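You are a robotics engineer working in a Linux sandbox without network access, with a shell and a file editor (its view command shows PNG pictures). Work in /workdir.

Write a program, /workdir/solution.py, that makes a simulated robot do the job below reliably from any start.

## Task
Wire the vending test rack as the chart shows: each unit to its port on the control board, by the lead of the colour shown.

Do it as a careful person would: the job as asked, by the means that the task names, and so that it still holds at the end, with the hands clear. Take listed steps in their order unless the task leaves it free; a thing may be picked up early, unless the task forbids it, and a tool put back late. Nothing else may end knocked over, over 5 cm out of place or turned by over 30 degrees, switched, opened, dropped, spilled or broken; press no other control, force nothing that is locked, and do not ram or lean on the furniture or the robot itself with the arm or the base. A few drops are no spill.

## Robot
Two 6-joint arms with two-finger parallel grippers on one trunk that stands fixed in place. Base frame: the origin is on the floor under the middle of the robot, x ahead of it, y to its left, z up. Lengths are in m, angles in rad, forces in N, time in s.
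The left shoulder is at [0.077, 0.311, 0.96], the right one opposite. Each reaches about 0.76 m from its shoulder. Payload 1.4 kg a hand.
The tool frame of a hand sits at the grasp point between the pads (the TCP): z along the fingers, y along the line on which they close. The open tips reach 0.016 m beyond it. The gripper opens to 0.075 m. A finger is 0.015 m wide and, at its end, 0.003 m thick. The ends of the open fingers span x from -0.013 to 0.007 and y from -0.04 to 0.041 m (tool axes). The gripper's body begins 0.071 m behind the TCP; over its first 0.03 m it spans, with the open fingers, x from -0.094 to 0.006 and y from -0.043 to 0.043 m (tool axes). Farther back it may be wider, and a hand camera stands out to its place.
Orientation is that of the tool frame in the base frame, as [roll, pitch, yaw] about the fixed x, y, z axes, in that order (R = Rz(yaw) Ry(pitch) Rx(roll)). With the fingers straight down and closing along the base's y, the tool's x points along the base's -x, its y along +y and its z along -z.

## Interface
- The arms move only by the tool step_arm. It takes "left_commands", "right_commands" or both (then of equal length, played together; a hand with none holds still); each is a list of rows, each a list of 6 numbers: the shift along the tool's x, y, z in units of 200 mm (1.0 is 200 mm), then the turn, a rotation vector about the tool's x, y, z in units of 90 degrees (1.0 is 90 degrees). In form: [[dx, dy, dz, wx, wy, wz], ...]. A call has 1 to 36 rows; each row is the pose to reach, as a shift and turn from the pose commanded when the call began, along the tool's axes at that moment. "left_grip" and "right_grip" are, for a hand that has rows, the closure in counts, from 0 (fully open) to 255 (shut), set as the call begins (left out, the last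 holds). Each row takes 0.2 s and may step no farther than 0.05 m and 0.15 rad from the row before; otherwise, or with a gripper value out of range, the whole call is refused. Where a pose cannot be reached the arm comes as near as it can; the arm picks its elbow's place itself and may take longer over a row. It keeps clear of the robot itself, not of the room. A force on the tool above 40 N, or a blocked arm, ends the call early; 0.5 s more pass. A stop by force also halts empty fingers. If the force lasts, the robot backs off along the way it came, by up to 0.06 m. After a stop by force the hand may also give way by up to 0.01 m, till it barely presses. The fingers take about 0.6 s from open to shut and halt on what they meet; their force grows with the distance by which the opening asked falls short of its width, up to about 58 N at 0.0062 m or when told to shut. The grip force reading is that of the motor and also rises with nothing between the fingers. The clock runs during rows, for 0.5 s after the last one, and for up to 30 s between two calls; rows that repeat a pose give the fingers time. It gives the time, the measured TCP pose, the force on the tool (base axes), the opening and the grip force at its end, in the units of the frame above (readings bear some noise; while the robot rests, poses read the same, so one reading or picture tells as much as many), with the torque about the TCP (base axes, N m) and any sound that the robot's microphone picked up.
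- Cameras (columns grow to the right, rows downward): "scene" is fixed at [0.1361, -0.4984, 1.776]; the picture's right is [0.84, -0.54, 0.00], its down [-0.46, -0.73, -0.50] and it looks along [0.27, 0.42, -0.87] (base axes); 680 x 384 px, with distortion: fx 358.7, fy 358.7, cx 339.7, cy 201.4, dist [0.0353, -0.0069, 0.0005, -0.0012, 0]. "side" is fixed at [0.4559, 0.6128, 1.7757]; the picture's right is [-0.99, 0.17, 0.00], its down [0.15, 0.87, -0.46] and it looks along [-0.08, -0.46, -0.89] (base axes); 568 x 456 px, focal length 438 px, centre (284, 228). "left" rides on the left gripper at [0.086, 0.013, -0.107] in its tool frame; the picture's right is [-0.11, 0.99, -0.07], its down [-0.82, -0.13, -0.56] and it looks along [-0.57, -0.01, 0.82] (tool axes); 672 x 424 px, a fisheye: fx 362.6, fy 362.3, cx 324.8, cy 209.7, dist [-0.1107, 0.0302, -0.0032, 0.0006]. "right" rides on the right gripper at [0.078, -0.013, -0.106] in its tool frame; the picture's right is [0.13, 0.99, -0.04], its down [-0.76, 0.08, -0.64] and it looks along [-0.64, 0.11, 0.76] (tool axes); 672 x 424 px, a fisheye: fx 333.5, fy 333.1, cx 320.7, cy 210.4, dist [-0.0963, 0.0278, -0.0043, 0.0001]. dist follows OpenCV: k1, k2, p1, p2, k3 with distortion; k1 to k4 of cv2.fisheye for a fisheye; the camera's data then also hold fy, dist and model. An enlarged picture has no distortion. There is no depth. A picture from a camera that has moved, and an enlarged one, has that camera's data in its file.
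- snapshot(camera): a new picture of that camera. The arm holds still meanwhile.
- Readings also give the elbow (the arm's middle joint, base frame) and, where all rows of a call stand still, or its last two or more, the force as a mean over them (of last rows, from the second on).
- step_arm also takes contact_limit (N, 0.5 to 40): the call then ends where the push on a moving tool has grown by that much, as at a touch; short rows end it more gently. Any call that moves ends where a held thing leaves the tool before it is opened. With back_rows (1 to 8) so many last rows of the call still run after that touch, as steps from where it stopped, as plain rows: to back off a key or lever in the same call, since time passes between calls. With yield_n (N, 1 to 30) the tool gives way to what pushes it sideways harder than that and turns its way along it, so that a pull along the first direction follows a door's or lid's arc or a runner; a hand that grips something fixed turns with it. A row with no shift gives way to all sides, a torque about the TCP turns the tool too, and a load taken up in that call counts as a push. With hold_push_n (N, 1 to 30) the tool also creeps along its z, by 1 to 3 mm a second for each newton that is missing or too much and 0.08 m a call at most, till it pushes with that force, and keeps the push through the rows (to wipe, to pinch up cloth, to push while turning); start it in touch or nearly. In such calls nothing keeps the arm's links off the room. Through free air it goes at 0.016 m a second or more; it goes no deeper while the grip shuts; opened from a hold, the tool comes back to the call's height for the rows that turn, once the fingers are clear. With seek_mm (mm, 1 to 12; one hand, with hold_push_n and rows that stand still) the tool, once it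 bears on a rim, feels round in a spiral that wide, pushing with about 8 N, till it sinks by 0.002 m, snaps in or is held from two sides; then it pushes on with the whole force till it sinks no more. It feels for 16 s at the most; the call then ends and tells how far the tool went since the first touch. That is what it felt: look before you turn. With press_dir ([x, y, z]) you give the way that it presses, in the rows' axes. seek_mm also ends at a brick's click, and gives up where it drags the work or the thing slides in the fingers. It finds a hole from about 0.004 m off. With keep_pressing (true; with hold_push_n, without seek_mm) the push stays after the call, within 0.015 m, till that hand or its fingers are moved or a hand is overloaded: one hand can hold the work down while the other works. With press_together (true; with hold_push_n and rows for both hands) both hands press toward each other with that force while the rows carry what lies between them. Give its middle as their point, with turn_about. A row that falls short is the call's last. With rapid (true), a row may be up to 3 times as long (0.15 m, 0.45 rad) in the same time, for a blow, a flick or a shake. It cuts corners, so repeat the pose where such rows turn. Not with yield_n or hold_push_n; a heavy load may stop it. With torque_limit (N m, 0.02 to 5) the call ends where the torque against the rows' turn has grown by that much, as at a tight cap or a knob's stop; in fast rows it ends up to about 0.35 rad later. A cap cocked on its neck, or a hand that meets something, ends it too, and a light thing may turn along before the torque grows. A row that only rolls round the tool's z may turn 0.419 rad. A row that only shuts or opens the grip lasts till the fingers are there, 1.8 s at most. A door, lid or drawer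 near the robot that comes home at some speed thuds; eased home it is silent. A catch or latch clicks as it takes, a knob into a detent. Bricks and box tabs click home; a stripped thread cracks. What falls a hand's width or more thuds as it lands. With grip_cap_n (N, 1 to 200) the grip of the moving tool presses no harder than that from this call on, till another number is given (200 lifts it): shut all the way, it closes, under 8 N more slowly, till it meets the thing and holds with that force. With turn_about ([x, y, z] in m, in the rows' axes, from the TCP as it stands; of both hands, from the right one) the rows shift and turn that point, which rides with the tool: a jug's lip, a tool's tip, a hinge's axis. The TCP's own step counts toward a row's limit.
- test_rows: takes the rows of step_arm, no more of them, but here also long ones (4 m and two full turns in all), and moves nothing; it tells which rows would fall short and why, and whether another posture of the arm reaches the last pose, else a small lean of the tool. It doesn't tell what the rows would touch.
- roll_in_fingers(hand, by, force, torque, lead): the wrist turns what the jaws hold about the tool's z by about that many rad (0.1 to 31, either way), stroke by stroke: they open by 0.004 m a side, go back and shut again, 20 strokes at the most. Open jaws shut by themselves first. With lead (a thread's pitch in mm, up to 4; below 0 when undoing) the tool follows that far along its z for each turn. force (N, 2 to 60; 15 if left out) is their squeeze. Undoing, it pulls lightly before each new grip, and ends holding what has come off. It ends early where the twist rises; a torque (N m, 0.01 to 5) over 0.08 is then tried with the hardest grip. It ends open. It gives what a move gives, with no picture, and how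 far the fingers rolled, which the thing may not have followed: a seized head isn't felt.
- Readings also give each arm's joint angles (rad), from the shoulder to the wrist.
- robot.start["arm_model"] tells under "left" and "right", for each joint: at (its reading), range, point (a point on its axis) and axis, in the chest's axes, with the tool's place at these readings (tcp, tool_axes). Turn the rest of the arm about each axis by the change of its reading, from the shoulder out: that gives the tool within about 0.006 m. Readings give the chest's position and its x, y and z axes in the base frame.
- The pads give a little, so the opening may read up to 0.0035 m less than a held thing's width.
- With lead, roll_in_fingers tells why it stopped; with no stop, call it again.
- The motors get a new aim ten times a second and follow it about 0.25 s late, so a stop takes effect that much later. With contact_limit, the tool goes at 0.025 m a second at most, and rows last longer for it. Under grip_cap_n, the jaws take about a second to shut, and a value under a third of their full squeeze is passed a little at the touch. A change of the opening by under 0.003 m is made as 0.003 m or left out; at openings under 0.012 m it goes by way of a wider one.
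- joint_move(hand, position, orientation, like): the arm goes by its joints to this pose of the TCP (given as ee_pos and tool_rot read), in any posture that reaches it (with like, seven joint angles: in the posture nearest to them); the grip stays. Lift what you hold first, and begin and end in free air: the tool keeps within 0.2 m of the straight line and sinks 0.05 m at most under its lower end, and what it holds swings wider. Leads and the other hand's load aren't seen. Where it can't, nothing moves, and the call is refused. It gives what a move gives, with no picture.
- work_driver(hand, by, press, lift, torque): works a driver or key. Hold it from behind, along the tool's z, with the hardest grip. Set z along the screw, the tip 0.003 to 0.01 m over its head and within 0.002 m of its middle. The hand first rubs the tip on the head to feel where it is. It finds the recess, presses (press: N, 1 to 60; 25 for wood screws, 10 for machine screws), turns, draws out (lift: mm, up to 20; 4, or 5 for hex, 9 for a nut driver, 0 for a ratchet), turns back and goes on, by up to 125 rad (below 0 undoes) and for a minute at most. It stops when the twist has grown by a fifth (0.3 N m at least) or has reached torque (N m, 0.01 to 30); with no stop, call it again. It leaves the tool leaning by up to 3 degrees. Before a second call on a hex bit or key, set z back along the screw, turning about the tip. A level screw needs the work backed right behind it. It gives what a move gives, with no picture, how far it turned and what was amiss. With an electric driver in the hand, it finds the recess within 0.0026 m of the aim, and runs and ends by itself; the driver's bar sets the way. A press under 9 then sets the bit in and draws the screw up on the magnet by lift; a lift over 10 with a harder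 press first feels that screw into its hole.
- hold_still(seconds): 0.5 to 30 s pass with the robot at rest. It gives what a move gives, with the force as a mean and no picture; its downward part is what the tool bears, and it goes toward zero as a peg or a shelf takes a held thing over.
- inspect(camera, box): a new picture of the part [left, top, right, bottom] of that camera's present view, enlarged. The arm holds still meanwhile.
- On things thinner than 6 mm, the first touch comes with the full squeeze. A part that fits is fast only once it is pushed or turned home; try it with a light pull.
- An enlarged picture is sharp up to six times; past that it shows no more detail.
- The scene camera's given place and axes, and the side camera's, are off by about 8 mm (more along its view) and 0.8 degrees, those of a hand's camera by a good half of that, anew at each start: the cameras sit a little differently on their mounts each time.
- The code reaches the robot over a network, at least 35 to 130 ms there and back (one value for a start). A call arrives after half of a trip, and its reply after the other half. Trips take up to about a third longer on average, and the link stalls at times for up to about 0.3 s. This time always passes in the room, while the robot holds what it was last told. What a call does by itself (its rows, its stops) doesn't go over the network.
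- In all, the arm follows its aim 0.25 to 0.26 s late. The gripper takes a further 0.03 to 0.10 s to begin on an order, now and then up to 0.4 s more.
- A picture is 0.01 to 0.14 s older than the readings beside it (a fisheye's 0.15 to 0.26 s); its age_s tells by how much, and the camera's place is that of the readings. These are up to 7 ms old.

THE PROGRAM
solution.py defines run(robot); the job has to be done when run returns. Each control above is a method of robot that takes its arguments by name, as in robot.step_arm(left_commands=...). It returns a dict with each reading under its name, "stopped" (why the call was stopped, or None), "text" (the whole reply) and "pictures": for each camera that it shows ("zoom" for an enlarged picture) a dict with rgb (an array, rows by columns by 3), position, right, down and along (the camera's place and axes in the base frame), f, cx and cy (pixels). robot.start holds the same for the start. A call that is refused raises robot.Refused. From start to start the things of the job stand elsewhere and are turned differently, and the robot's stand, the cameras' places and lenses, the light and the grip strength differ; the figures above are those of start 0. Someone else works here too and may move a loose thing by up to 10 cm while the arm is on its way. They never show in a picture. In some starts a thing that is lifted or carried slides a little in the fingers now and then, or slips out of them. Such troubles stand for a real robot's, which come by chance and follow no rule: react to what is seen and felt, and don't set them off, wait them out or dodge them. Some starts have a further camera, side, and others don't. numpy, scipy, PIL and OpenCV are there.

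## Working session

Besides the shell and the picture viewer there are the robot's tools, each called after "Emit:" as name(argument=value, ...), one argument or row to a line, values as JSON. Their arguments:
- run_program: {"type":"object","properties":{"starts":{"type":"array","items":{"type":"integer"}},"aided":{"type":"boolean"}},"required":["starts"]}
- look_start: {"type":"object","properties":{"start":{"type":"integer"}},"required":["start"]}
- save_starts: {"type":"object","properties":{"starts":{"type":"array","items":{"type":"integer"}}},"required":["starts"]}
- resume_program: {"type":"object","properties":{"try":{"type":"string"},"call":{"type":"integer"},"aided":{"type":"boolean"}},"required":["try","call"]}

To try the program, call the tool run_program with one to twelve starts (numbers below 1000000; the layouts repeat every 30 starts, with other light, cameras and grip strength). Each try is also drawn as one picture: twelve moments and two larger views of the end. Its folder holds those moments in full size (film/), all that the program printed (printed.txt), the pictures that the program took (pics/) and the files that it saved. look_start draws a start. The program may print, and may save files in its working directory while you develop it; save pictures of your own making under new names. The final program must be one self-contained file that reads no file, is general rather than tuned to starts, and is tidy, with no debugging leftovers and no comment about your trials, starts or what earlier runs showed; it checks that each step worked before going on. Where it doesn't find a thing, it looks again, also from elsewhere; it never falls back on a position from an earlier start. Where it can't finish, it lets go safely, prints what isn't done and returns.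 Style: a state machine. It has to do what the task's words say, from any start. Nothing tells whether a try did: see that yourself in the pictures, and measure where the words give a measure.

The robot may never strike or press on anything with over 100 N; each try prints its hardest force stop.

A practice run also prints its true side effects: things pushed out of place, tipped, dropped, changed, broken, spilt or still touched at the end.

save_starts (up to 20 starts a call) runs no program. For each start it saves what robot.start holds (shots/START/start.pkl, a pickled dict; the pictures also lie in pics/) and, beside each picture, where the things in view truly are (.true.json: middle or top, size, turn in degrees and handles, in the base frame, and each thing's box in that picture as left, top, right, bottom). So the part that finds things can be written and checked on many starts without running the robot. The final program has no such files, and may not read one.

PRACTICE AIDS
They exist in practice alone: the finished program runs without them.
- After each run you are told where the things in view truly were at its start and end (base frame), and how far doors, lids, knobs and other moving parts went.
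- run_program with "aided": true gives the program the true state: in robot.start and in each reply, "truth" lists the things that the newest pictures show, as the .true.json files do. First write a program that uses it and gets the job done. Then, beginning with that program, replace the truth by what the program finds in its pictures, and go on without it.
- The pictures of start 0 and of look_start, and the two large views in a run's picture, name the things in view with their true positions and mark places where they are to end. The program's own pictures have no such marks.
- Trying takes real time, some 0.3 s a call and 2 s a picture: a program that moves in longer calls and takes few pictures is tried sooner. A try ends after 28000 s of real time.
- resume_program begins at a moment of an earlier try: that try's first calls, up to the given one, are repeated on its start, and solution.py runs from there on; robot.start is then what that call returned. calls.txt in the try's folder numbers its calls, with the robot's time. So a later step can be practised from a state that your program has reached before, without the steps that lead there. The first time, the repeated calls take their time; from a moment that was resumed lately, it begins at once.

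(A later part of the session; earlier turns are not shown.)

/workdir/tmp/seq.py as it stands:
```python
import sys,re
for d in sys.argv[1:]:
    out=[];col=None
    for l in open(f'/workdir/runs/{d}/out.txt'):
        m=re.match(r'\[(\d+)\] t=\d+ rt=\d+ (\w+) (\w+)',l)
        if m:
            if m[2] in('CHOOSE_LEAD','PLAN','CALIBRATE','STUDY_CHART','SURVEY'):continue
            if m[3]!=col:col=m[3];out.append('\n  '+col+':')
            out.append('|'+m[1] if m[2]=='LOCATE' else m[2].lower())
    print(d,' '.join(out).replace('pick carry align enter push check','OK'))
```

```bash
cd /workdir && cat dev/p5_arm.py
```

```text
# ---------------------------------------------------------------------------------------------- the arms

OPEN = 0.075
JOINT_GIVE = np.array([0, 0.04, 0.025, 0.02, 0, 0])
STIFFNESS = np.array([80.0, 80.0, 80.0, 10.0, 10.0, 10.0])
CAMERA_FIELD = np.array([0.85, 0.62])
FINGERTIPS = np.array([[0.004, -0.039, 0.016], [0.004, 0.039, 0.016]])


class Chain:
    """Forward and inverse kinematics of one arm, for many poses at once."""

    def __init__(self, model, chest):
        self.used = [k for k, axis in enumerate(model["axis"]) if norm(np.array(axis)) > 0.5]
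        self.rest = np.array(model["at"])[self.used]
        self.low, self.high = np.array(model["range"])[self.used].T
        self.points = apply(chest, np.array(model["point"])[self.used])
        self.axes = unit(np.array(model["axis"])[self.used]) @ chest[:3, :3].T
        self.tool = chest @ pose(model["tcp"], Rotation.from_matrix(np.array(model["tool_axes"]).T).as_matrix())

    def forward(self, angles):
        """Tool poses, joint places and joint axes for rows of joint angles."""
        R, shift = np.tile(np.eye(3), (len(angles), 1, 1)), np.zeros((len(angles), 3))
        places, axes = [], []
        for point, axis, turn in zip(self.points, self.axes, (angles - self.rest).T):
            places.append(R @ point + shift)
            axes.append(R @ axis)
            K = np.cross(np.eye(3), axis)
            R = R @ (np.eye(3) + np.sin(turn)[:, None, None] * K + (1 - np.cos(turn))[:, None, None] * (K @ K))
            shift = places[-1] - R @ point
        tools = np.tile(np.eye(4), (len(angles), 1, 1))
        tools[:, :3, :3], tools[:, :3, 3] = R, shift
        return tools @ self.tool, np.stack(places, 1), np.stack(axes, 1)

    def sag(self, angles):
        """How far each joint gives under the hand's weight."""
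        tools, places, axes = self.forward(angles)
        weight_at = (places[:, -1] + tools[:, :3, 3]) / 2
        return (np.cross(weight_at[:, None] - places, -UP) * axes).sum(2) * JOINT_GIVE

    def solve(self, targets, margin=0.0, near=None):
        """Joint angles for tool poses, and whether each is reached with the elbow bent and off the limits."""
        targets = np.array(targets).reshape(-1, 4, 4)
        upper_arm, forearm = unit(np.diff(self.points[1:4], axis=0))
        low, high = self.low + margin, self.high - margin
        low[2] = self.rest[2] - np.arccos(upper_arm @ forearm) + max(0.03, 0.2 + 3 * margin)
        angles = np.broadcast_to(np.clip(self.rest if near is None else near, low, high), (len(targets), 6))
        for _ in range(40):
            tools, places, axes = self.forward(angles)
            shift = targets[:, :3, 3] - tools[:, :3, 3]
            turn = rotvec(targets[:, :3, :3] @ tools[:, :3, :3].transpose(0, 2, 1))
            error = np.concatenate([shift, 0.25 * turn], 1)
            Jt = np.concatenate([np.cross(axes, tools[:, None, :3, 3] - places), 0.25 * axes], 2)
            damping = (1e-5 + 0.02 * norm(error))[:, None, None] * np.eye(6)
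            for _ in range(2):
                step = np.linalg.solve(Jt @ Jt.transpose(0, 2, 1) + damping, Jt @ error[..., None])[..., 0]
                Jt[np.where(step < 0, angles <= low, angles >= high)] = 0
            angles = np.clip(angles + step * np.minimum(1, 0.5 / (norm(step) + 1e-9))[:, None], low, high)
            if norm(step).max() < 2e-5:
                break
        return angles, norm(error) < 1e-3


def picture_pose(picture):
    axes = np.array([picture["right"], picture["down"], picture["along"]], float).T
    return pose(picture["position"], Rotation.from_matrix(axes).as_matrix())


class Arm:
    """One arm with its camera. All poses that go in and out are the hand's true ones, in the rack's frame.

    They differ from the readings by the joints' offsets and sag; the offsets and the rack's place are learnt
    from sights of the rack.
    """

    def __init__(self, robot, name):
        self.robot, self.name, self.partner = robot, name, None
        self.side = 1 if name == "left" else -1
        start = robot.start
        self.chain = Chain(start["arm_model"][name], pose(start["chest position"], np.array(start["chest axes"]).T))
        self.base, self.offsets, self.snaps = np.eye(4), np.zeros(6), 0
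        self.read(start)
        self.command, self.command_known = self.angles.copy(), True
        self.lens = {key: value for key, value in start["pictures"][name].items() if key != "rgb"}
        self.given_mount = inv(self.reading) @ picture_pose(self.lens)
        self.mount = self.given_mount.copy()

    def read(self, reply):
        rotation = Rotation.from_euler("xyz", reply[self.name + "_tool_rot"]).as_matrix()
        self.angles = np.array(reply[self.name + "_joint angles"])[self.chain.used]
        self.take_reading(pose(reply[self.name + "_ee_pos"], rotation))
        self.force = self.base[:3, :3] @ reply[self.name + "_contact_force"]
        self.width = reply[self.name + "_width"]
        self.listen(reply)

    def listen(self, reply):
        self.snaps += "snap" in (reply.get("heard") or "")

    def take_reading(self, reading):
        self.reading = reading
        self.angles = self.chain.solve(reading, -0.2, self.angles)[0][0]

    def true_pose(self, angles):
        angles = np.atleast_2d(angles)
        return self.base @ self.chain.forward(angles + self.offsets + self.chain.sag(angles))[0]

    def solve(self, poses, margin=0.03):
        """The motor angles that put the hand at each pose, and whether the arm can take them."""
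        true_angles, reached = self.chain.solve(inv(self.base) @ np.array(poses), -0.1)
        angles = true_angles - self.offsets
        angles -= self.chain.sag(angles - self.chain.sag(angles))
        allowed, within = self.chain.solve(self.chain.forward(angles)[0], margin, angles + 1e-3)
        return allowed, reached & within

    @property
    def tool(self):
        return self.true_pose(self.angles)[0]

    @property
    def aim(self):
        return self.true_pose(self.command)[0]

    @property
    def lag(self):
        return norm((self.aim - self.tool)[:3, 3])

    @property
    def shoulder(self):
        return apply(self.base, self.chain.points[1])

    def stretch(self, place):
        return norm((place - self.shoulder)[:2])

    def calibrate(self, sights):
        """Fits the rack's place and the joints' offsets to pairs of motor angles and camera poses."""
        angles, cameras = (np.array(column) for column in zip(*sights))
        rough = cameras[0] @ inv(self.chain.forward(angles[:1])[0][0] @ self.mount)
        mount = self.mount
        spread = np.r_[0.004, 0.004, 1e-4, 0.01, 0.01, 0.06, 0.06, 0.06, [0.001] * 3, [0.008] * 3]

        def misfit(x):
            self.base = level(x[:3], x[3]) @ pose(rotation=rot([x[4], x[5], 0]))
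            self.offsets, self.mount = x[6:12], nudged(mount, x[12:18])
            errors = [np.r_[difference(T @ self.mount, camera)] for T, camera in zip(self.true_pose(angles), cameras)]
            return np.r_[(errors / np.repeat([0.0015, 0.004], 3)).ravel(), x[4:] / spread]

        fit = least_squares(misfit, np.r_[rough[:3, 3], heading_of(rough), np.zeros(14)], loss="soft_l1")
        return np.median(np.abs(misfit(fit.x))) < 2

    def centre_camera(self, views):
        """Corrects the camera's place on the hand by the open fingertips, which stay dark in all the views."""
        brightest = cv2.GaussianBlur(np.max([view.rgb.max(2) for view in views], 0), (0, 0), 0.7)
        view = View(dict(rgb=views[0].rgb, f=views[0].f, cx=views[0].centre[0], cy=views[0].centre[1]), self.mount)
        span = 0.1 * view.f
        across, ahead = np.meshgrid(np.arange(-span, span, 0.25), np.arange(-1.5 * span, span, 0.25))
        tips = []
        for tip in FINGERTIPS:
            pixel = view.project(tip)
            forward = unit(pixel - view.project(tip + [0, 0.003 * np.sign(tip[1]), -0.02]))
            grid = pixel + ahead[..., None] * forward + across[..., None] * [-forward[1], forward[0]]
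            patch = sample(brightest, grid)
            dark, light = np.percentile(patch, [2, 60])
            labels, count = ndimage.label(patch < 0.55 * dark + 0.45 * light)
            if not count:
                return False
            finger = labels == 1 + np.argmax(np.bincount(labels.ravel())[1:])
            tips.append(grid[finger & (ahead > ahead[finger].max() - 0.005 * view.f)].mean(0))
        fit = least_squares(lambda shift: (view.project(FINGERTIPS - shift) - tips).ravel(), np.zeros(3))
        if norm(fit.x) > 0.016 or norm(fit.fun) > 0.02 * view.f:
            return False
        self.mount = shifted(self.mount, fit.x)
        return True

    def within_reach(self, T):
        """This pose, drawn toward the shoulder as far as it takes to reach it."""
        inward = unit((self.shoulder - T[:3, 3]) * [1, 1, 0])
        poses = [shifted(T, inward * shift) for shift in np.arange(0, 0.25, 0.01)]
        return poses[np.argmax(self.solve(poses)[1])]

    def drive(self, path, width=None, **options):
        """Runs through motor angles, with a row for each or more. Gives why the robot stopped early, or None."""
        if width is not None:
            options[self.name + "_grip"] = int(round(255 * (1 - width / OPEN)))
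        path = np.array([self.command, *path])
        for _ in range(2):
            poses = self.chain.forward(path)[0]
            counts = [len(between(A, B, 0.045, 0.14)) for A, B in zip(poses, poses[1:])]
            path = np.vstack([path[0], *[np.linspace(a, b, n + 1)[1:] for a, b, n in zip(path, path[1:], counts)]])
        for first in range(1, len(path), 36):
            part = path[first:first + 36]
            steps = inv(self.chain.forward(self.command[None])[0][0]) @ self.chain.forward(part)[0]
            rows = [[*map(float, T[:3, 3] / 0.2), *map(float, rotvec(T[:3, :3]) / (np.pi / 2))] for T in steps]
            reply = self.robot.step_arm(**{self.name + "_commands": rows}, **options)
            self.read(reply)
            self.partner.read(reply)
            self.command = part[-1]
            if "out of reach" in reply["text"]:
                self.command, self.command_known = self.angles, False
            if reply["stopped"]:
                self.command, self.partner.command = self.angles, self.partner.angles
                return reply["stopped"]
        return None

    def restate(self):
        """Rows count from the pose last commanded. Where the robot has altered that, it is given anew, close by
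        and with the joints off their limits."""
        angles, like = self.chain.solve(self.reading, 0.08, self.angles)[0], np.zeros(7)
        like[self.chain.used], target = angles[0], self.chain.forward(angles)[0][0]
        orientation = Rotation.from_matrix(target[:3, :3]).as_euler("xyz")
        with contextlib.suppress(self.robot.Refused):
            self.read(self.robot.joint_move(hand=self.name, position=target[:3, 3].tolist(),
                                            orientation=orientation.tolist(), like=like.tolist()))
            self.command, self.command_known = angles[0], True

    def move(self, *waypoints, step=0.04, rest=0, **options):
        """Goes along straight lines through the waypoints and stands for rest rows."""
        poses = route([self.aim, *waypoints], step)
        return self.drive(self.solve(poses + poses[-1:] * rest, 0.01)[0], **options)

    def grip(self, width):
        self.drive([self.command] * 3, width=width)

    def correct(self, target, step=0.015):
        """Goes to a pose close by, allowing for how far friction leaves the hand from its aim."""
        shift, turn = difference(self.tool, self.aim)
        share = 1 / max(1, norm(shift) / 0.008, norm(turn) / 0.04)
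        self.move(pose(target[:3, 3] + share * shift, rot(share * turn) @ target[:3, :3]), step=step, rest=1)

    def settle(self, target, within):
        """Corrects till the hand rests this near to a pose. False if something holds it back."""
        for _ in range(3):
            self.correct(target)
            if norm((target - self.tool)[:3, 3]) < within or self.lag > 0.014:
                break
        return norm((target - self.tool)[:3, 3]) < within + 0.005

    def loaded(self, target, point, force):
        """The motor angles at which the soft joints hold the hand at a pose while a point of it exerts a force."""
        angles = self.solve([target], 0.01)[0][0]
        _, places, axes = self.chain.forward((angles + self.offsets)[None])
        leverage = np.cross(axes[0], apply(inv(self.base), point) - places[0]) @ self.base[:3, :3].T
        return angles + leverage @ force / STIFFNESS

    def look(self, target, half_width):
        """A picture round a point; half_width is the tangent of half the angle that it spans."""
        local = apply(inv(self.tool @ self.mount), target)
        wanted = local[:2] / max(local[2], 1e-3)
        middle = np.clip(wanted, -CAMERA_FIELD, CAMERA_FIELD)
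        off = norm(unit(np.r_[wanted, 1]) - unit(np.r_[middle, 1]))
        return self.picture(middle, max(half_width, min(half_width + off, 0.7)))

    def picture(self, middle, half_width):
        lens = self.lens
        K = np.array([[lens["f"], 0, lens["cx"]], [0, lens.get("fy", lens["f"]), lens["cy"]], [0, 0, 1]])
        ends = np.add(middle, [[[-half_width, 0], [half_width, 0]]])
        (left, row_a), (right, row_b) = cv2.fisheye.distortPoints(ends, K, np.array(lens["dist"], float))[0]
        row = int(np.clip((row_a + row_b) / 2, 8, 415))
        left = int(np.clip(left, 0, 640))
        box = [left, row - 8, int(np.clip(right, left + 24, 672)), row + 8]
        reply = self.robot.inspect(camera=self.name, box=box)
        picture = reply["pictures"]["zoom"]
        self.listen(reply)
        self.take_reading(picture_pose(picture) @ inv(self.given_mount))
        return View(picture, self.tool @ self.mount)
```

Emit:
run_program(
  starts=[66,36,38,1,89,70,13,3],
  aided=true,
)

```text
start 66: the program ran to its end; ended at 575 s after 469 calls; force stops 0; side effects: none; picture: runs/042_start66/film.png
truly, at the start (base frame, m): yellow lead middle [0.66, 0.441, 0.74]; yellow plug middle [0.768, 0.442, 0.745], turned -109.0 degrees; yellow plug middle [0.745, 0.375, 0.745], turned -109.0 degrees; blue lead middle [0.393, 0.116, 0.741]; blue plug middle [0.471, 0.156, 0.745], turned -86.0 degrees; blue plug middle [0.476, 0.087, 0.745], turned -86.0 degrees; green lead middle [0.388, -0.105, 0.741]; green plug middle [0.472, -0.077, 0.745], turned -94.0 degrees; green plug middle [0.467, -0.147, 0.745], turned -94.0 degrees; white lead middle [0.563, -0.254, 0.74]; white plug middle [0.677, -0.256, 0.745], turned -109.0 degrees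; white plug middle [0.653, -0.323, 0.745], turned -109.0 degrees; red lead middle [0.577, -0.366, 0.74]; red plug middle [0.693, -0.399, 0.745], turned -123.0 degrees; red plug middle [0.656, -0.458, 0.745], turned -123.0 degrees
truly, at the end (base frame, m): yellow lead middle [0.569, 0.464, 0.741]; yellow plug middle [0.665, 0.487, 0.745], turned -99.0 degrees; yellow plug middle [0.675, 0.449, 0.745], turned -77.0 degrees; blue lead middle [0.393, 0.116, 0.741]; blue plug middle [0.471, 0.156, 0.745], turned -86.0 degrees; blue plug middle [0.476, 0.087, 0.745], turned -86.0 degrees; green lead middle [0.388, -0.105, 0.741]; green plug middle [0.472, -0.077, 0.745], turned -94.0 degrees; green plug middle [0.467, -0.147, 0.745], turned -94.0 degrees; white lead middle [0.562, -0.287, 0.744]; white plug middle [0.68, -0.241, 0.746], turned -93.0 degrees; white plug middle [0.637, -0.36, 0.745], turned -98.0 degrees; red lead middle [0.568, -0.392, 0.742]; red plug middle [0.692, -0.39, 0.745], turned -103.0 degrees; red plug middle [0.671, -0.44, 0.745], turned -95.0 degrees; wiring chart middle [0.75, 0.034, 0.871], turned -90.0 degrees

start 36: the program ran to its end; ended at 509 s after 402 calls; force stops 0; side effects: none; picture: runs/042_start36/film.png
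truly, at the start (base frame, m): yellow lead middle [0.66, 0.441, 0.735]; yellow plug middle [0.768, 0.442, 0.739], turned -109.0 degrees; yellow plug middle [0.745, 0.375, 0.739], turned -109.0 degrees; blue lead middle [0.393, 0.116, 0.735]; blue plug middle [0.471, 0.156, 0.739], turned -86.0 degrees; blue plug middle [0.476, 0.087, 0.739], turned -86.0 degrees; green lead middle [0.388, -0.105, 0.735]; green plug middle [0.472, -0.077, 0.739], turned -94.0 degrees; green plug middle [0.467, -0.147, 0.739], turned -94.0 degrees; white lead middle [0.563, -0.254, 0.734]; white plug middle [0.677, -0.256, 0.739], turned -109.0 degrees; white plug middle [0.653, -0.323, 0.739], turned -109.0 degrees; red lead middle [0.577, -0.366, 0.734]; red plug middle [0.693, -0.399, 0.739], turned -123.0 degrees; red plug middle [0.656, -0.458, 0.739], turned -123.0 degrees
truly, at the end (base frame, m): yellow lead middle [0.572, 0.463, 0.735]; yellow plug middle [0.669, 0.482, 0.739], turned -101.0 degrees; yellow plug middle [0.676, 0.449, 0.739], turned -76.0 degrees; blue lead middle [0.369, 0.127, 0.735]; blue plug middle [0.458, 0.158, 0.739], turned -89.0 degrees; blue plug middle [0.442, 0.096, 0.739], turned -83.0 degrees; green lead middle [0.311, -0.078, 0.735]; green plug middle [0.399, -0.063, 0.739], turned -103.0 degrees; green plug middle [0.382, -0.129, 0.739], turned -102.0 degrees; white lead middle [0.521, -0.198, 0.74]; white plug middle [0.663, -0.208, 0.742], turned 98.0 degrees; white plug middle [0.446, -0.281, 0.743], turned -177.0 degrees; red lead middle [0.566, -0.4, 0.734]; red plug middle [0.684, -0.398, 0.739], turned -105.0 degrees; red plug middle [0.676, -0.441, 0.739], turned -92.0 degrees; wiring chart middle [0.75, 0.034, 0.865], turned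 -90.0 degrees

start 38: the program ran to its end; ended at 397 s after 306 calls; force stops 0; side effects: none; picture: runs/042_start38/film.png
truly, at the start (base frame, m): yellow lead middle [0.696, 0.332, 0.736]; yellow plug middle [0.804, 0.328, 0.74], turned -111.0 degrees; yellow plug middle [0.779, 0.263, 0.74], turned -111.0 degrees; blue lead middle [0.425, 0.111, 0.736]; blue plug middle [0.507, 0.145, 0.74], turned -91.0 degrees; blue plug middle [0.506, 0.075, 0.74], turned -91.0 degrees; green lead middle [0.427, -0.12, 0.736]; green plug middle [0.509, -0.086, 0.74], turned -91.0 degrees; green plug middle [0.508, -0.156, 0.74], turned -91.0 degrees; white lead middle [0.683, -0.268, 0.736]; white plug middle [0.789, -0.227, 0.74], turned -87.0 degrees; white plug middle [0.793, -0.297, 0.74], turned -87.0 degrees; red lead middle [0.645, -0.521, 0.733]; red plug middle [0.748, -0.458, 0.74], turned -75.0 degrees; red plug middle [0.766, -0.526, 0.74], turned -75.0 degrees
truly, at the end (base frame, m): yellow lead middle [0.58, 0.485, 0.75]; yellow plug middle [0.655, 0.444, 0.745], turned 107.0 degrees; yellow plug middle [0.642, 0.412, 0.742], turned -62.0 degrees; blue lead middle [0.425, 0.111, 0.736]; blue plug middle [0.507, 0.145, 0.74], turned -91.0 degrees; blue plug middle [0.506, 0.075, 0.74], turned -91.0 degrees; green lead middle [0.427, -0.12, 0.736]; green plug middle [0.509, -0.086, 0.74], turned -91.0 degrees; green plug middle [0.508, -0.156, 0.74], turned -91.0 degrees; white lead middle [0.554, -0.352, 0.742]; white plug middle [0.653, -0.381, 0.74], turned -138.0 degrees; white plug middle [0.618, -0.395, 0.742], turned -46.0 degrees; red lead middle [0.553, -0.389, 0.74]; red plug middle [0.678, -0.409, 0.742],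 turned -120.0 degrees; red plug middle [0.631, -0.478, 0.74], turned -120.0 degrees; wiring chart middle [0.799, 0.012, 0.866], turned -90.0 degrees

start 1: the program ran to its end; ended at 421 s after 341 calls; force stops 0; side effects: none; picture: runs/042_start1/film.png
truly, at the start (base frame, m): yellow lead middle [0.605, 0.386, 0.741]; yellow plug middle [0.684, 0.422, 0.745], turned -64.0 degrees; yellow plug middle [0.714, 0.359, 0.745], turned -64.0 degrees; blue lead middle [0.413, 0.141, 0.741]; blue plug middle [0.488, 0.188, 0.745], turned -82.0 degrees; blue plug middle [0.498, 0.118, 0.745], turned -82.0 degrees; green lead middle [0.427, -0.077, 0.741]; green plug middle [0.505, -0.036, 0.745], turned -85.0 degrees; green plug middle [0.511, -0.105, 0.745], turned -85.0 degrees; white lead middle [0.681, -0.253, 0.741]; white plug middle [0.785, -0.208, 0.745], turned -85.0 degrees; white plug middle [0.791, -0.278, 0.745], turned -85.0 degrees; red lead middle [0.76, -0.512, 0.731]; red plug middle [0.835, -0.422, 0.745], turned -55.0 degrees; red plug middle [0.876, -0.479, 0.745], turned -55.0 degrees
truly, at the end (base frame, m): yellow lead middle [0.57, 0.502, 0.741]; yellow plug middle [0.677, 0.466, 0.746], turned -109.0 degrees; yellow plug middle [0.556, 0.387, 0.745], turned -130.0 degrees; blue lead middle [0.413, 0.141, 0.741]; blue plug middle [0.488, 0.188, 0.745], turned -82.0 degrees; blue plug middle [0.498, 0.118, 0.745], turned -82.0 degrees; green lead middle [0.402, -0.069, 0.741]; green plug middle [0.487, -0.033, 0.745], turned -88.0 degrees; green plug middle [0.479, -0.1, 0.745], turned -85.0 degrees; white lead middle [0.701, -0.372, 0.762]; white plug middle [0.647, -0.441, 0.746], turned 107.0 degrees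; white plug middle [0.594, -0.334, 0.746], turned -166.0 degrees; red lead middle [0.76, -0.512, 0.731]; red plug middle [0.835, -0.422, 0.745], turned -55.0 degrees; red plug middle [0.876, -0.479, 0.745], turned -55.0 degrees; vending test rack middle [0.573, 0.05, 0.801], turned -96.0 degrees

start 89: the program ran to its end; ended at 268 s after 208 calls; force stops 0; side effects: none; picture: runs/042_start89/film.png
truly, at the start (base frame, m): yellow lead middle [0.655, 0.146, 0.736]; yellow plug middle [0.72, 0.233, 0.741], turned -55.0 degrees; yellow plug middle [0.759, 0.175, 0.741], turned -55.0 degrees; blue lead middle [0.406, 0.049, 0.737]; blue plug middle [0.486, 0.087, 0.741], turned -88.0 degrees; blue plug middle [0.488, 0.017, 0.741], turned -88.0 degrees; green lead middle [0.387, -0.231, 0.737]; green plug middle [0.463, -0.185, 0.741], turned -82.0 degrees; green plug middle [0.473, -0.255, 0.741], turned -82.0 degrees; white lead middle [0.639, -0.412, 0.736]; white plug middle [0.74, -0.345, 0.741], turned -98.0 degrees; white plug middle [0.73, -0.415, 0.741], turned -99.0 degrees; red lead middle [0.661, -0.611, 0.736]; red plug middle [0.744, -0.524, 0.741], turned -60.0 degrees; red plug middle [0.778, -0.585, 0.741], turned -60.0 degrees; vending test rack middle [0.583, -0.08, 0.797], turned -89.0 degrees
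truly, at the end (base frame, m): yellow lead middle [0.655, 0.146, 0.736]; yellow plug middle [0.72, 0.233, 0.741], turned -55.0 degrees; yellow plug middle [0.759, 0.175, 0.741], turned -55.0 degrees; blue lead middle [0.406, 0.049, 0.737]; blue plug middle [0.486, 0.087, 0.741], turned -88.0 degrees; blue plug middle [0.488, 0.017, 0.741], turned -88.0 degrees; green lead middle [0.387, -0.231, 0.737]; green plug middle [0.463, -0.185, 0.741], turned -82.0 degrees; green plug middle [0.473, -0.255, 0.741], turned -82.0 degrees; white lead middle [0.578, -0.541, 0.738]; white plug middle [0.662, -0.464, 0.744], turned -85.0 degrees; white plug middle [0.627, -0.472, 0.741], turned -44.0 degrees; red lead middle [0.514, -0.475, 0.739]; red plug middle [0.646, -0.512, 0.743], turned -117.0 degrees; red plug middle [0.581, -0.5, 0.741], turned -63.0 degrees; wiring chart middle [0.767, -0.094, 0.867], turned -87.0 degrees

start 70: the program ran to its end; ended at 321 s after 255 calls; force stops 0; side effects: none; picture: runs/042_start70/film.png
truly, at the start (base frame, m): yellow lead middle [0.559, 0.531, 0.743]; yellow plug middle [0.666, 0.54, 0.747], turned -104.0 degrees; yellow plug middle [0.649, 0.473, 0.747], turned -104.0 degrees; blue lead middle [0.375, 0.258, 0.743]; blue plug middle [0.454, 0.296, 0.747], turned -87.0 degrees; blue plug middle [0.457, 0.227, 0.747], turned -87.0 degrees; green lead middle [0.394, 0.031, 0.743]; green plug middle [0.473, 0.07, 0.747], turned -87.0 degrees; green plug middle [0.478, 0.0, 0.747], turned -87.0 degrees; white lead middle [0.678, -0.189, 0.743]; white plug middle [0.782, -0.145, 0.747], turned -85.0 degrees; white plug middle [0.788, -0.215, 0.747], turned -85.0 degrees; red lead middle [0.684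, -0.397, 0.741]; red plug middle [0.778, -0.322, 0.747], turned -68.0 degrees; red plug middle [0.804, -0.387, 0.747], turned -68.0 degrees
truly, at the end (base frame, m): yellow lead middle [0.519, 0.569, 0.743]; yellow plug middle [0.614, 0.582, 0.747], turned -105.0 degrees; yellow plug middle [0.625, 0.555, 0.748], turned -79.0 degrees; blue lead middle [0.375, 0.258, 0.743]; blue plug middle [0.454, 0.296, 0.747], turned -87.0 degrees; blue plug middle [0.457, 0.227, 0.747], turned -87.0 degrees; green lead middle [0.394, 0.031, 0.743]; green plug middle [0.473, 0.07, 0.747], turned -87.0 degrees; green plug middle [0.478, 0.0, 0.747], turned -87.0 degrees; white lead middle [0.555, -0.238, 0.746]; white plug middle [0.63, -0.281, 0.747], turned -148.0 degrees; white plug middle [0.65, -0.264, 0.751], turned -64.0 degrees; red lead middle [0.567, -0.292, 0.75]; red plug middle [0.688, -0.297, 0.75], turned -111.0 degrees; red plug middle [0.656, -0.378, 0.747], turned -120.0 degrees; vending test rack middle [0.567, 0.135, 0.803], turned -85.0 degrees

start 13: the program ran to its end; ended at 411 s after 334 calls; force stops 0; side effects: none; picture: runs/042_start13/film.png
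truly, at the start (base frame, m): yellow lead middle [0.63, 0.371, 0.733]; yellow plug middle [0.724, 0.424, 0.738], turned -80.0 degrees; yellow plug middle [0.736, 0.355, 0.738], turned -80.0 degrees; blue lead middle [0.33, 0.099, 0.734]; blue plug middle [0.411, 0.135, 0.738], turned -90.0 degrees; blue plug middle [0.411, 0.065, 0.738], turned -90.0 degrees; green lead middle [0.335, -0.109, 0.734]; green plug middle [0.416, -0.073, 0.738], turned -89.0 degrees; green plug middle [0.417, -0.143, 0.738], turned -89.0 degrees; white lead middle [0.548, -0.301, 0.733]; white plug middle [0.659, -0.275, 0.738], turned -95.0 degrees; white plug middle [0.653, -0.345, 0.738], turned -95.0 degrees; red lead middle [0.638, -0.484, 0.733]; red plug middle [0.719, -0.395, 0.738], turned -59.0 degrees; red plug middle [0.755, -0.454, 0.738], turned -59.0 degrees
truly, at the end (base frame, m): yellow lead middle [0.504, 0.475, 0.737]; yellow plug middle [0.594, 0.466, 0.738], turned -117.0 degrees; yellow plug middle [0.61, 0.461, 0.751], turned -83.0 degrees; blue lead middle [0.33, 0.099, 0.734]; blue plug middle [0.411, 0.135, 0.738], turned -90.0 degrees; blue plug middle [0.411, 0.065, 0.738], turned -90.0 degrees; green lead middle [0.335, -0.109, 0.734]; green plug middle [0.416, -0.073, 0.738], turned -89.0 degrees; green plug middle [0.417, -0.143, 0.738], turned -89.0 degrees; white lead middle [0.547, -0.352, 0.735]; white plug middle [0.64, -0.374, 0.74], turned -96.0 degrees; white plug middle [0.658, -0.347, 0.738], turned -78.0 degrees; red lead middle [0.514, -0.385, 0.737]; red plug middle [0.632, -0.389, 0.738], turned -108.0 degrees; red plug middle [0.62, -0.435, 0.738], turned -97.0 degrees; vending test rack middle [0.524, 0.037, 0.793], turned -87.0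 degrees

start 3: the program ran to its end; ended at 384 s after 305 calls; force stops 0; side effects: none; picture: runs/042_start3/film.png
truly, at the start (base frame, m): yellow lead middle [0.667, 0.417, 0.734]; yellow plug middle [0.774, 0.426, 0.739], turned -104.0 degrees; yellow plug middle [0.758, 0.358, 0.739], turned -104.0 degrees; blue lead middle [0.354, 0.133, 0.734]; blue plug middle [0.436, 0.166, 0.739], turned -92.0 degrees; blue plug middle [0.434, 0.096, 0.739], turned -91.0 degrees; green lead middle [0.341, 0.009, 0.734]; green plug middle [0.427, 0.03, 0.739], turned -100.0 degrees; green plug middle [0.415, -0.039, 0.739], turned -100.0 degrees; white lead middle [0.505, -0.281, 0.734]; white plug middle [0.616, -0.257, 0.739], turned -96.0 degrees; white plug middle [0.609, -0.327, 0.739], turned -96.0 degrees; red lead middle [0.574, -0.451, 0.734]; red plug middle [0.69, -0.418, 0.739], turned -91.0 degrees; red plug middle [0.689, -0.488, 0.739], turned -91.0 degrees; vending test rack middle [0.534, 0.071, 0.794], turned -91.0 degrees
truly, at the end (base frame, m): yellow lead middle [0.534, 0.472, 0.738]; yellow plug middle [0.64, 0.49, 0.752], turned -96.0 degrees; yellow plug middle [0.621, 0.484, 0.739], turned -60.0 degrees; blue lead middle [0.354, 0.133, 0.734]; blue plug middle [0.436, 0.166, 0.739], turned -92.0 degrees; blue plug middle [0.434, 0.096, 0.739], turned -91.0 degrees; green lead middle [0.341, 0.009, 0.734]; green plug middle [0.427, 0.03, 0.739], turned -100.0 degrees; green plug middle [0.415, -0.039, 0.739], turned -100.0 degrees; white lead middle [0.529, -0.299, 0.739]; white plug middle [0.547, -0.378, 0.739], turned -159.0 degrees; white plug middle [0.631, -0.348, 0.739], turned -106.0 degrees; red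 lead middle [0.508, -0.354, 0.739]; red plug middle [0.627, -0.363, 0.74], turned -111.0 degrees; red plug middle [0.612, -0.403, 0.74], turned -97.0 degrees; vending test rack middle [0.538, 0.07, 0.794], turned -90.0 degrees
```

```bash
cd /workdir && for s in 66 36 38 1 89 70 13 3; do echo "== $s"; grep -E "FREED|RACK|Traceback" runs/042_start$s/out.txt | cut -c1-100; done; python tmp/seq.py runs/042_start66 runs/042_start36 runs/042_start1 runs/042_start89 2>&1 | cut -c1-900
```

```text
== 66
   RACK ([0.579, 0.03, 0.801], -91.0, 0)
FREED yellow
   RACK up ([0.573, 0.03, 0.805], -91.0, 6)
   RACK up ([0.584, 0.029, 0.801], -90.0, 0)
   RACK up ([0.579, 0.029, 0.803], -90.0, 4)
   RACK up ([0.59, 0.028, 0.801], -88.0, 0)
   RACK up ([0.592, 0.028, 0.801], -88.0, 0)
   RACK up ([0.587, 0.028, 0.804], -88.0, 5)
   RACK up ([0.594, 0.028, 0.801], -87.0, 0)
FREED red
== 36
   RACK ([0.579, 0.03, 0.795], -91.0, 0)
FREED yellow
   RACK up ([0.576, 0.03, 0.797], -91.0, 3)
   RACK up ([0.584, 0.029, 0.795], -90.0, 0)
   RACK up ([0.58, 0.029, 0.796], -90.0, 2)
   RACK up ([0.588, 0.029, 0.795], -88.0, 0)
FREED red
== 38
   RACK ([0.604, 0.018, 0.796], -91.0, 1)
   RACK up ([0.6, 0.018, 0.799], -91.0, 4)
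FREED yellow
   RACK up ([0.597, 0.018, 0.8], -91.0, 6)
FREED white
FREED red
== 1
   RACK ([0.613, 0.048, 0.801], -88.0, 0)
FREED yellow
   RACK up ([0.611, 0.048, 0.802], -88.0, 2)
   RACK up ([0.566, 0.051, 0.805], -96.0, 6)
FREED white
== 89
   RACK ([0.583, -0.08, 0.797], -89.0, 1)
FREED white
FREED red
== 70
   RACK ([0.567, 0.135, 0.803], -85.0, 0)
FREED yellow
   RACK up ([0.56, 0.134, 0.808], -85.0, 7)
FREED white
FREED red
== 13
   RACK ([0.525, 0.037, 0.794], -88.0, 0)
FREED yellow
   RACK up ([0.516, 0.037, 0.799], -88.0, 8)
   RACK up ([0.525, 0.037, 0.793], -88.0, 0)
   RACK up ([0.504, 0.037, 0.803], -87.0, 17)
   RACK up ([0.524, 0.037, 0.793], -87.0, 0)
FREED white
FREED red
== 3
   RACK ([0.534, 0.071, 0.794], -91.0, 0)
FREED yellow
   RACK up ([0.513, 0.071, 0.805], -91.0, 18)
   RACK up ([0.538, 0.07, 0.794], -90.0, 0)
FREED white
FREED red
Traceback (most recent call last):
  File "/workdir/tmp/seq.py", line 4, in <module>
    for l in open(f'/workdir/runs/{d}/out.txt'):
             ~~~~^^^^^^^^^^^^^^^^^^^^^^^^^^^^^^
FileNotFoundError: [Errno 2] No such file or directory: '/workdir/runs/runs/042_start66/out.txt'
```

```bash
cd /workdir && python tmp/seq.py 042_start66 042_start36 042_start1 042_start89 042_start13 042_start3 2>&1 | cut -c1-900; grep -n -E "tip_rack|RACK|FREE " runs/042_start66/out.txt | sed -n 1,70p | cut -c1-120; grep -n -E "UNDER_LIP|REAR_TOPS|SLIDING_FORCE|FOOT_" dev/p2_rack.py
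```

```text
042_start66 
  yellow: |45 plan_drag drag set_aside |72 pick hoist 
  white: |106 pick hoist free free put_back |166 plan_drag drag free free free free put_back |269 plan_drag drag free free free free put_back |392 plan_drag drag set_aside 
  red: |436 pick hoist
042_start36 
  yellow: |45 plan_drag drag set_aside |77 pick hoist 
  white: |111 pick hoist free free put_back |169 plan_drag drag free free free free put_back |276 plan_drag drag set_aside |324 pick withdraw |347 pick 
  red: |371 pick hoist
042_start1 
  yellow: |45 pick hoist 
  white: |78 plan_drag drag set_aside |107 pick hoist free free put_back |173 plan_drag drag set_aside |201 pick withdraw |220 pick hoist free 
  red: |299 plan_drag plan_askew |313 plan_drag plan_askew |327 plan_drag plan_askew
042_start89 
  yellow: |45 plan_drag plan_askew |59 plan_drag plan_askew |73 plan_drag plan_askew 
  white: |88 plan_drag drag set_aside |116 pick hoist 
  red: |149 plan_drag drag set_aside |177 pick hoist
042_start13 
  yellow: |45 pick hoist 
  white: |79 pick hoist free free free free put_back |212 plan_drag drag free set_aside |267 pick hoist 
  red: |300 pick hoist
042_start3 
  yellow: |45 plan_drag drag set_aside |78 pick hoist 
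  white: |114 pick hoist free free free put_back |213 plan_drag drag set_aside |241 pick hoist 
  red: |274 pick hoist
11:   RACK ([0.579, 0.03, 0.801], -91.0, 0)
55:[123] t=156 rt=27 FREE white None 
56:       tip_rack 9.0 [ 95.8 250.6 125. ] lag 0.053 [19. -1.  1.] 0.0119
57:       tip_rack 10.0 [ 95.  250.1 124.3] lag 0.058 [4. 1. 0.] 0.012
58:       tip_rack 11.0 [ 94.7 249.9 125.4] lag 0.064 [20. -1.  0.] 0.012
59:       tip_rack 12.0 [ 94.3 250.6 125.3] lag 0.069 [15. -0. -1.] 0.012
60:       tip_rack 13.0 [ 93.  250.7 126.8] lag 0.074 [20. -1. -0.] 0.012
61:       tip_rack 14.0 [ 92.7 250.6 126.3] lag 0.078 [7. 3. 1.] 0.012
62:       tip_rack 15.0 [ 92.  250.9 126.2] lag 0.083 [10.  2. -1.] 0.012
63:       tip_rack 16.0 [ 91.8 250.9 126.4] lag 0.088 [17. -0.  1.] 0.012
64:       tip_rack 17.0 [ 89.1 251.3 128.1] lag 0.092 [13.  1. -0.] 0.012
65:       tip_rack 17.0 [ 89.  250.8 128.5] lag 0.091 [15.  1.  1.] 0.012
66:       tip_rack 18.0 [ 87.8 251.1 128.9] lag 0.095 [7. 2. 0.] 0.012
67:       tip_rack 19.0 [ 87.6 251.3 130. ] lag 0.100 [21. -1. -1.] 0.012
68:       tip_rack 20.0 [ 87.6 251.2 129.9] lag 0.105 [25. -0.  0.] 0.012
69:       tip_rack 21.0 [ 84.1 254.  132. ] lag 0.107 [21. -2.  1.] 0.012
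70:       tip_rack 21.0 [ 83.  251.4 133.3] lag 0.104 [27. -3. -1.] 0.012
71:       tip_rack 22.0 [ 77.9 252.  135.3] lag 0.104 [18. -1.  4.] 0.0119
72:       tip_rack 22.0 [ 77.3 251.3 135.9] lag 0.094 [9. 1. 1.] 0.012
76:   RACK up ([0.573, 0.03, 0.805], -91.0, 6)
78:[162] t=198 rt=91 FREE white None 
88:[189] t=232 rt=131 FREE white None 
91:   RACK up ([0.584, 0.029, 0.801], -90.0, 0)
93:[211] t=262 rt=193 FREE white None 
95:       tip_rack 9.0 [ 94.2 249.5 125.4] lag 0.052 [13. -1.  1.] 0.0121
96:       tip_rack 10.0 [ 93.2 249.5 125.8] lag 0.056 [ 5.  1. -1.] 0.0121
97:       tip_rack 11.0 [ 91.9 249.5 126.8] lag 0.061 [-1.  3. -0.] 0.0121
98:       tip_rack 12.0 [ 91.9 249.9 127.8] lag 0.067 [19. -1.  0.] 0.0121
99:       tip_rack 13.0 [ 91.5 250.2 127.4] lag 0.071 [15. -1.  1.] 0.0121
100:       tip_rack 14.0 [ 90.3 250.1 127.8] lag 0.076 [13.  1. -0.] 0.0122
101:       tip_rack 15.0 [ 89.6 250.4 127.6] lag 0.080 [4. 2. 0.] 0.0122
102:       tip_rack 16.0 [ 89.2 250.2 128.5] lag 0.085 [21. -1.  0.] 0.0121
103:       tip_rack 17.0 [ 88.2 250.5 129. ] lag 0.090 [20. -2.  1.] 0.0122
104:       tip_rack 18.0 [ 86.1 250.2 130.3] lag 0.093 [17. -1.  1.] 0.0121
105:       tip_rack 18.0 [ 85.1 250.3 130.7] lag 0.091 [16. -1.  1.] 0.0121
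106:       tip_rack 19.0 [ 81.6 250.4 133. ] lag 0.093 [17. -1.  2.] 0.0121
107:       tip_rack 19.0 [ 80.6 250.3 133.8] lag 0.085 [15. -1.  1.] 0.0121
110:   RACK up ([0.579, 0.029, 0.803], -90.0, 4)
112:[244] t=299 rt=274 FREE white None 
116:   RACK up ([0.59, 0.028, 0.801], -88.0, 0)
118:[265] t=328 rt=335 FREE white None 
131:[305] t=373 rt=405 FREE white None 
134:   RACK up ([0.592, 0.028, 0.801], -88.0, 0)
136:[331] t=408 rt=483 FREE white None 
138:       tip_rack 9.0 [ 93.1 249.2 127.4] lag 0.051 [11. -2.  1.] 0.0116
139:       tip_rack 10.0 [ 93.  249.1 127.2] lag 0.057 [12.  0.  1.] 0.0116
140:       tip_rack 11.0 [ 92.7 249.3 127.4] lag 0.062 [15. -3.  1.] 0.0116
141:       tip_rack 12.0 [ 91.6 249.3 127.2] lag 0.066 [ 2.  4. -1.] 0.0117
142:       tip_rack 13.0 [ 91.3 249.2 127.9] lag 0.071 [17. -2.  2.] 0.0116
143:       tip_rack 14.0 [ 90.7 248.9 128.3] lag 0.076 [21. -3.  0.] 0.0116
144:       tip_rack 15.0 [ 89.8 249.3 128.7] lag 0.081 [20. -3.  0.] 0.0117
145:       tip_rack 16.0 [ 89.  249.4 128.4] lag 0.085 [10.  1.  1.] 0.0117
146:       tip_rack 17.0 [ 87.6 249.6 128.9] lag 0.089 [10.  0. -0.] 0.0117
147:       tip_rack 18.0 [ 84.2 249.2 131.4] lag 0.091 [15.  1.  2.] 0.0117
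148:       tip_rack 18.0 [ 83.  249.6 132.4] lag 0.088 [16. -1.  0.] 0.0117
149:       tip_rack 19.0 [ 80.1 249.3 134.3] lag 0.091 [22. -3.  1.] 0.0117
150:       tip_rack 19.0 [ 79.5 249.7 134.5] lag 0.083 [16. -1.  1.] 0.0117
153:   RACK up ([0.587, 0.028, 0.804], -88.0, 5)
155:[366] t=447 rt=565 FREE white None 
159:   RACK up ([0.594, 0.028, 0.801], -87.0, 0)
161:[388] t=477 rt=636 FREE white None 
7:FOOT_Y, FOOT_FRICTION, SLIDING_FORCE = 0.28, 0.6, 14
8:REAR_TOPS = {"left": (0.088, 0.245, 0.124), "right": (0.088, -0.145, 0.110)}
9:UNDER_LIP = (0, -0.106, 0.070)
```

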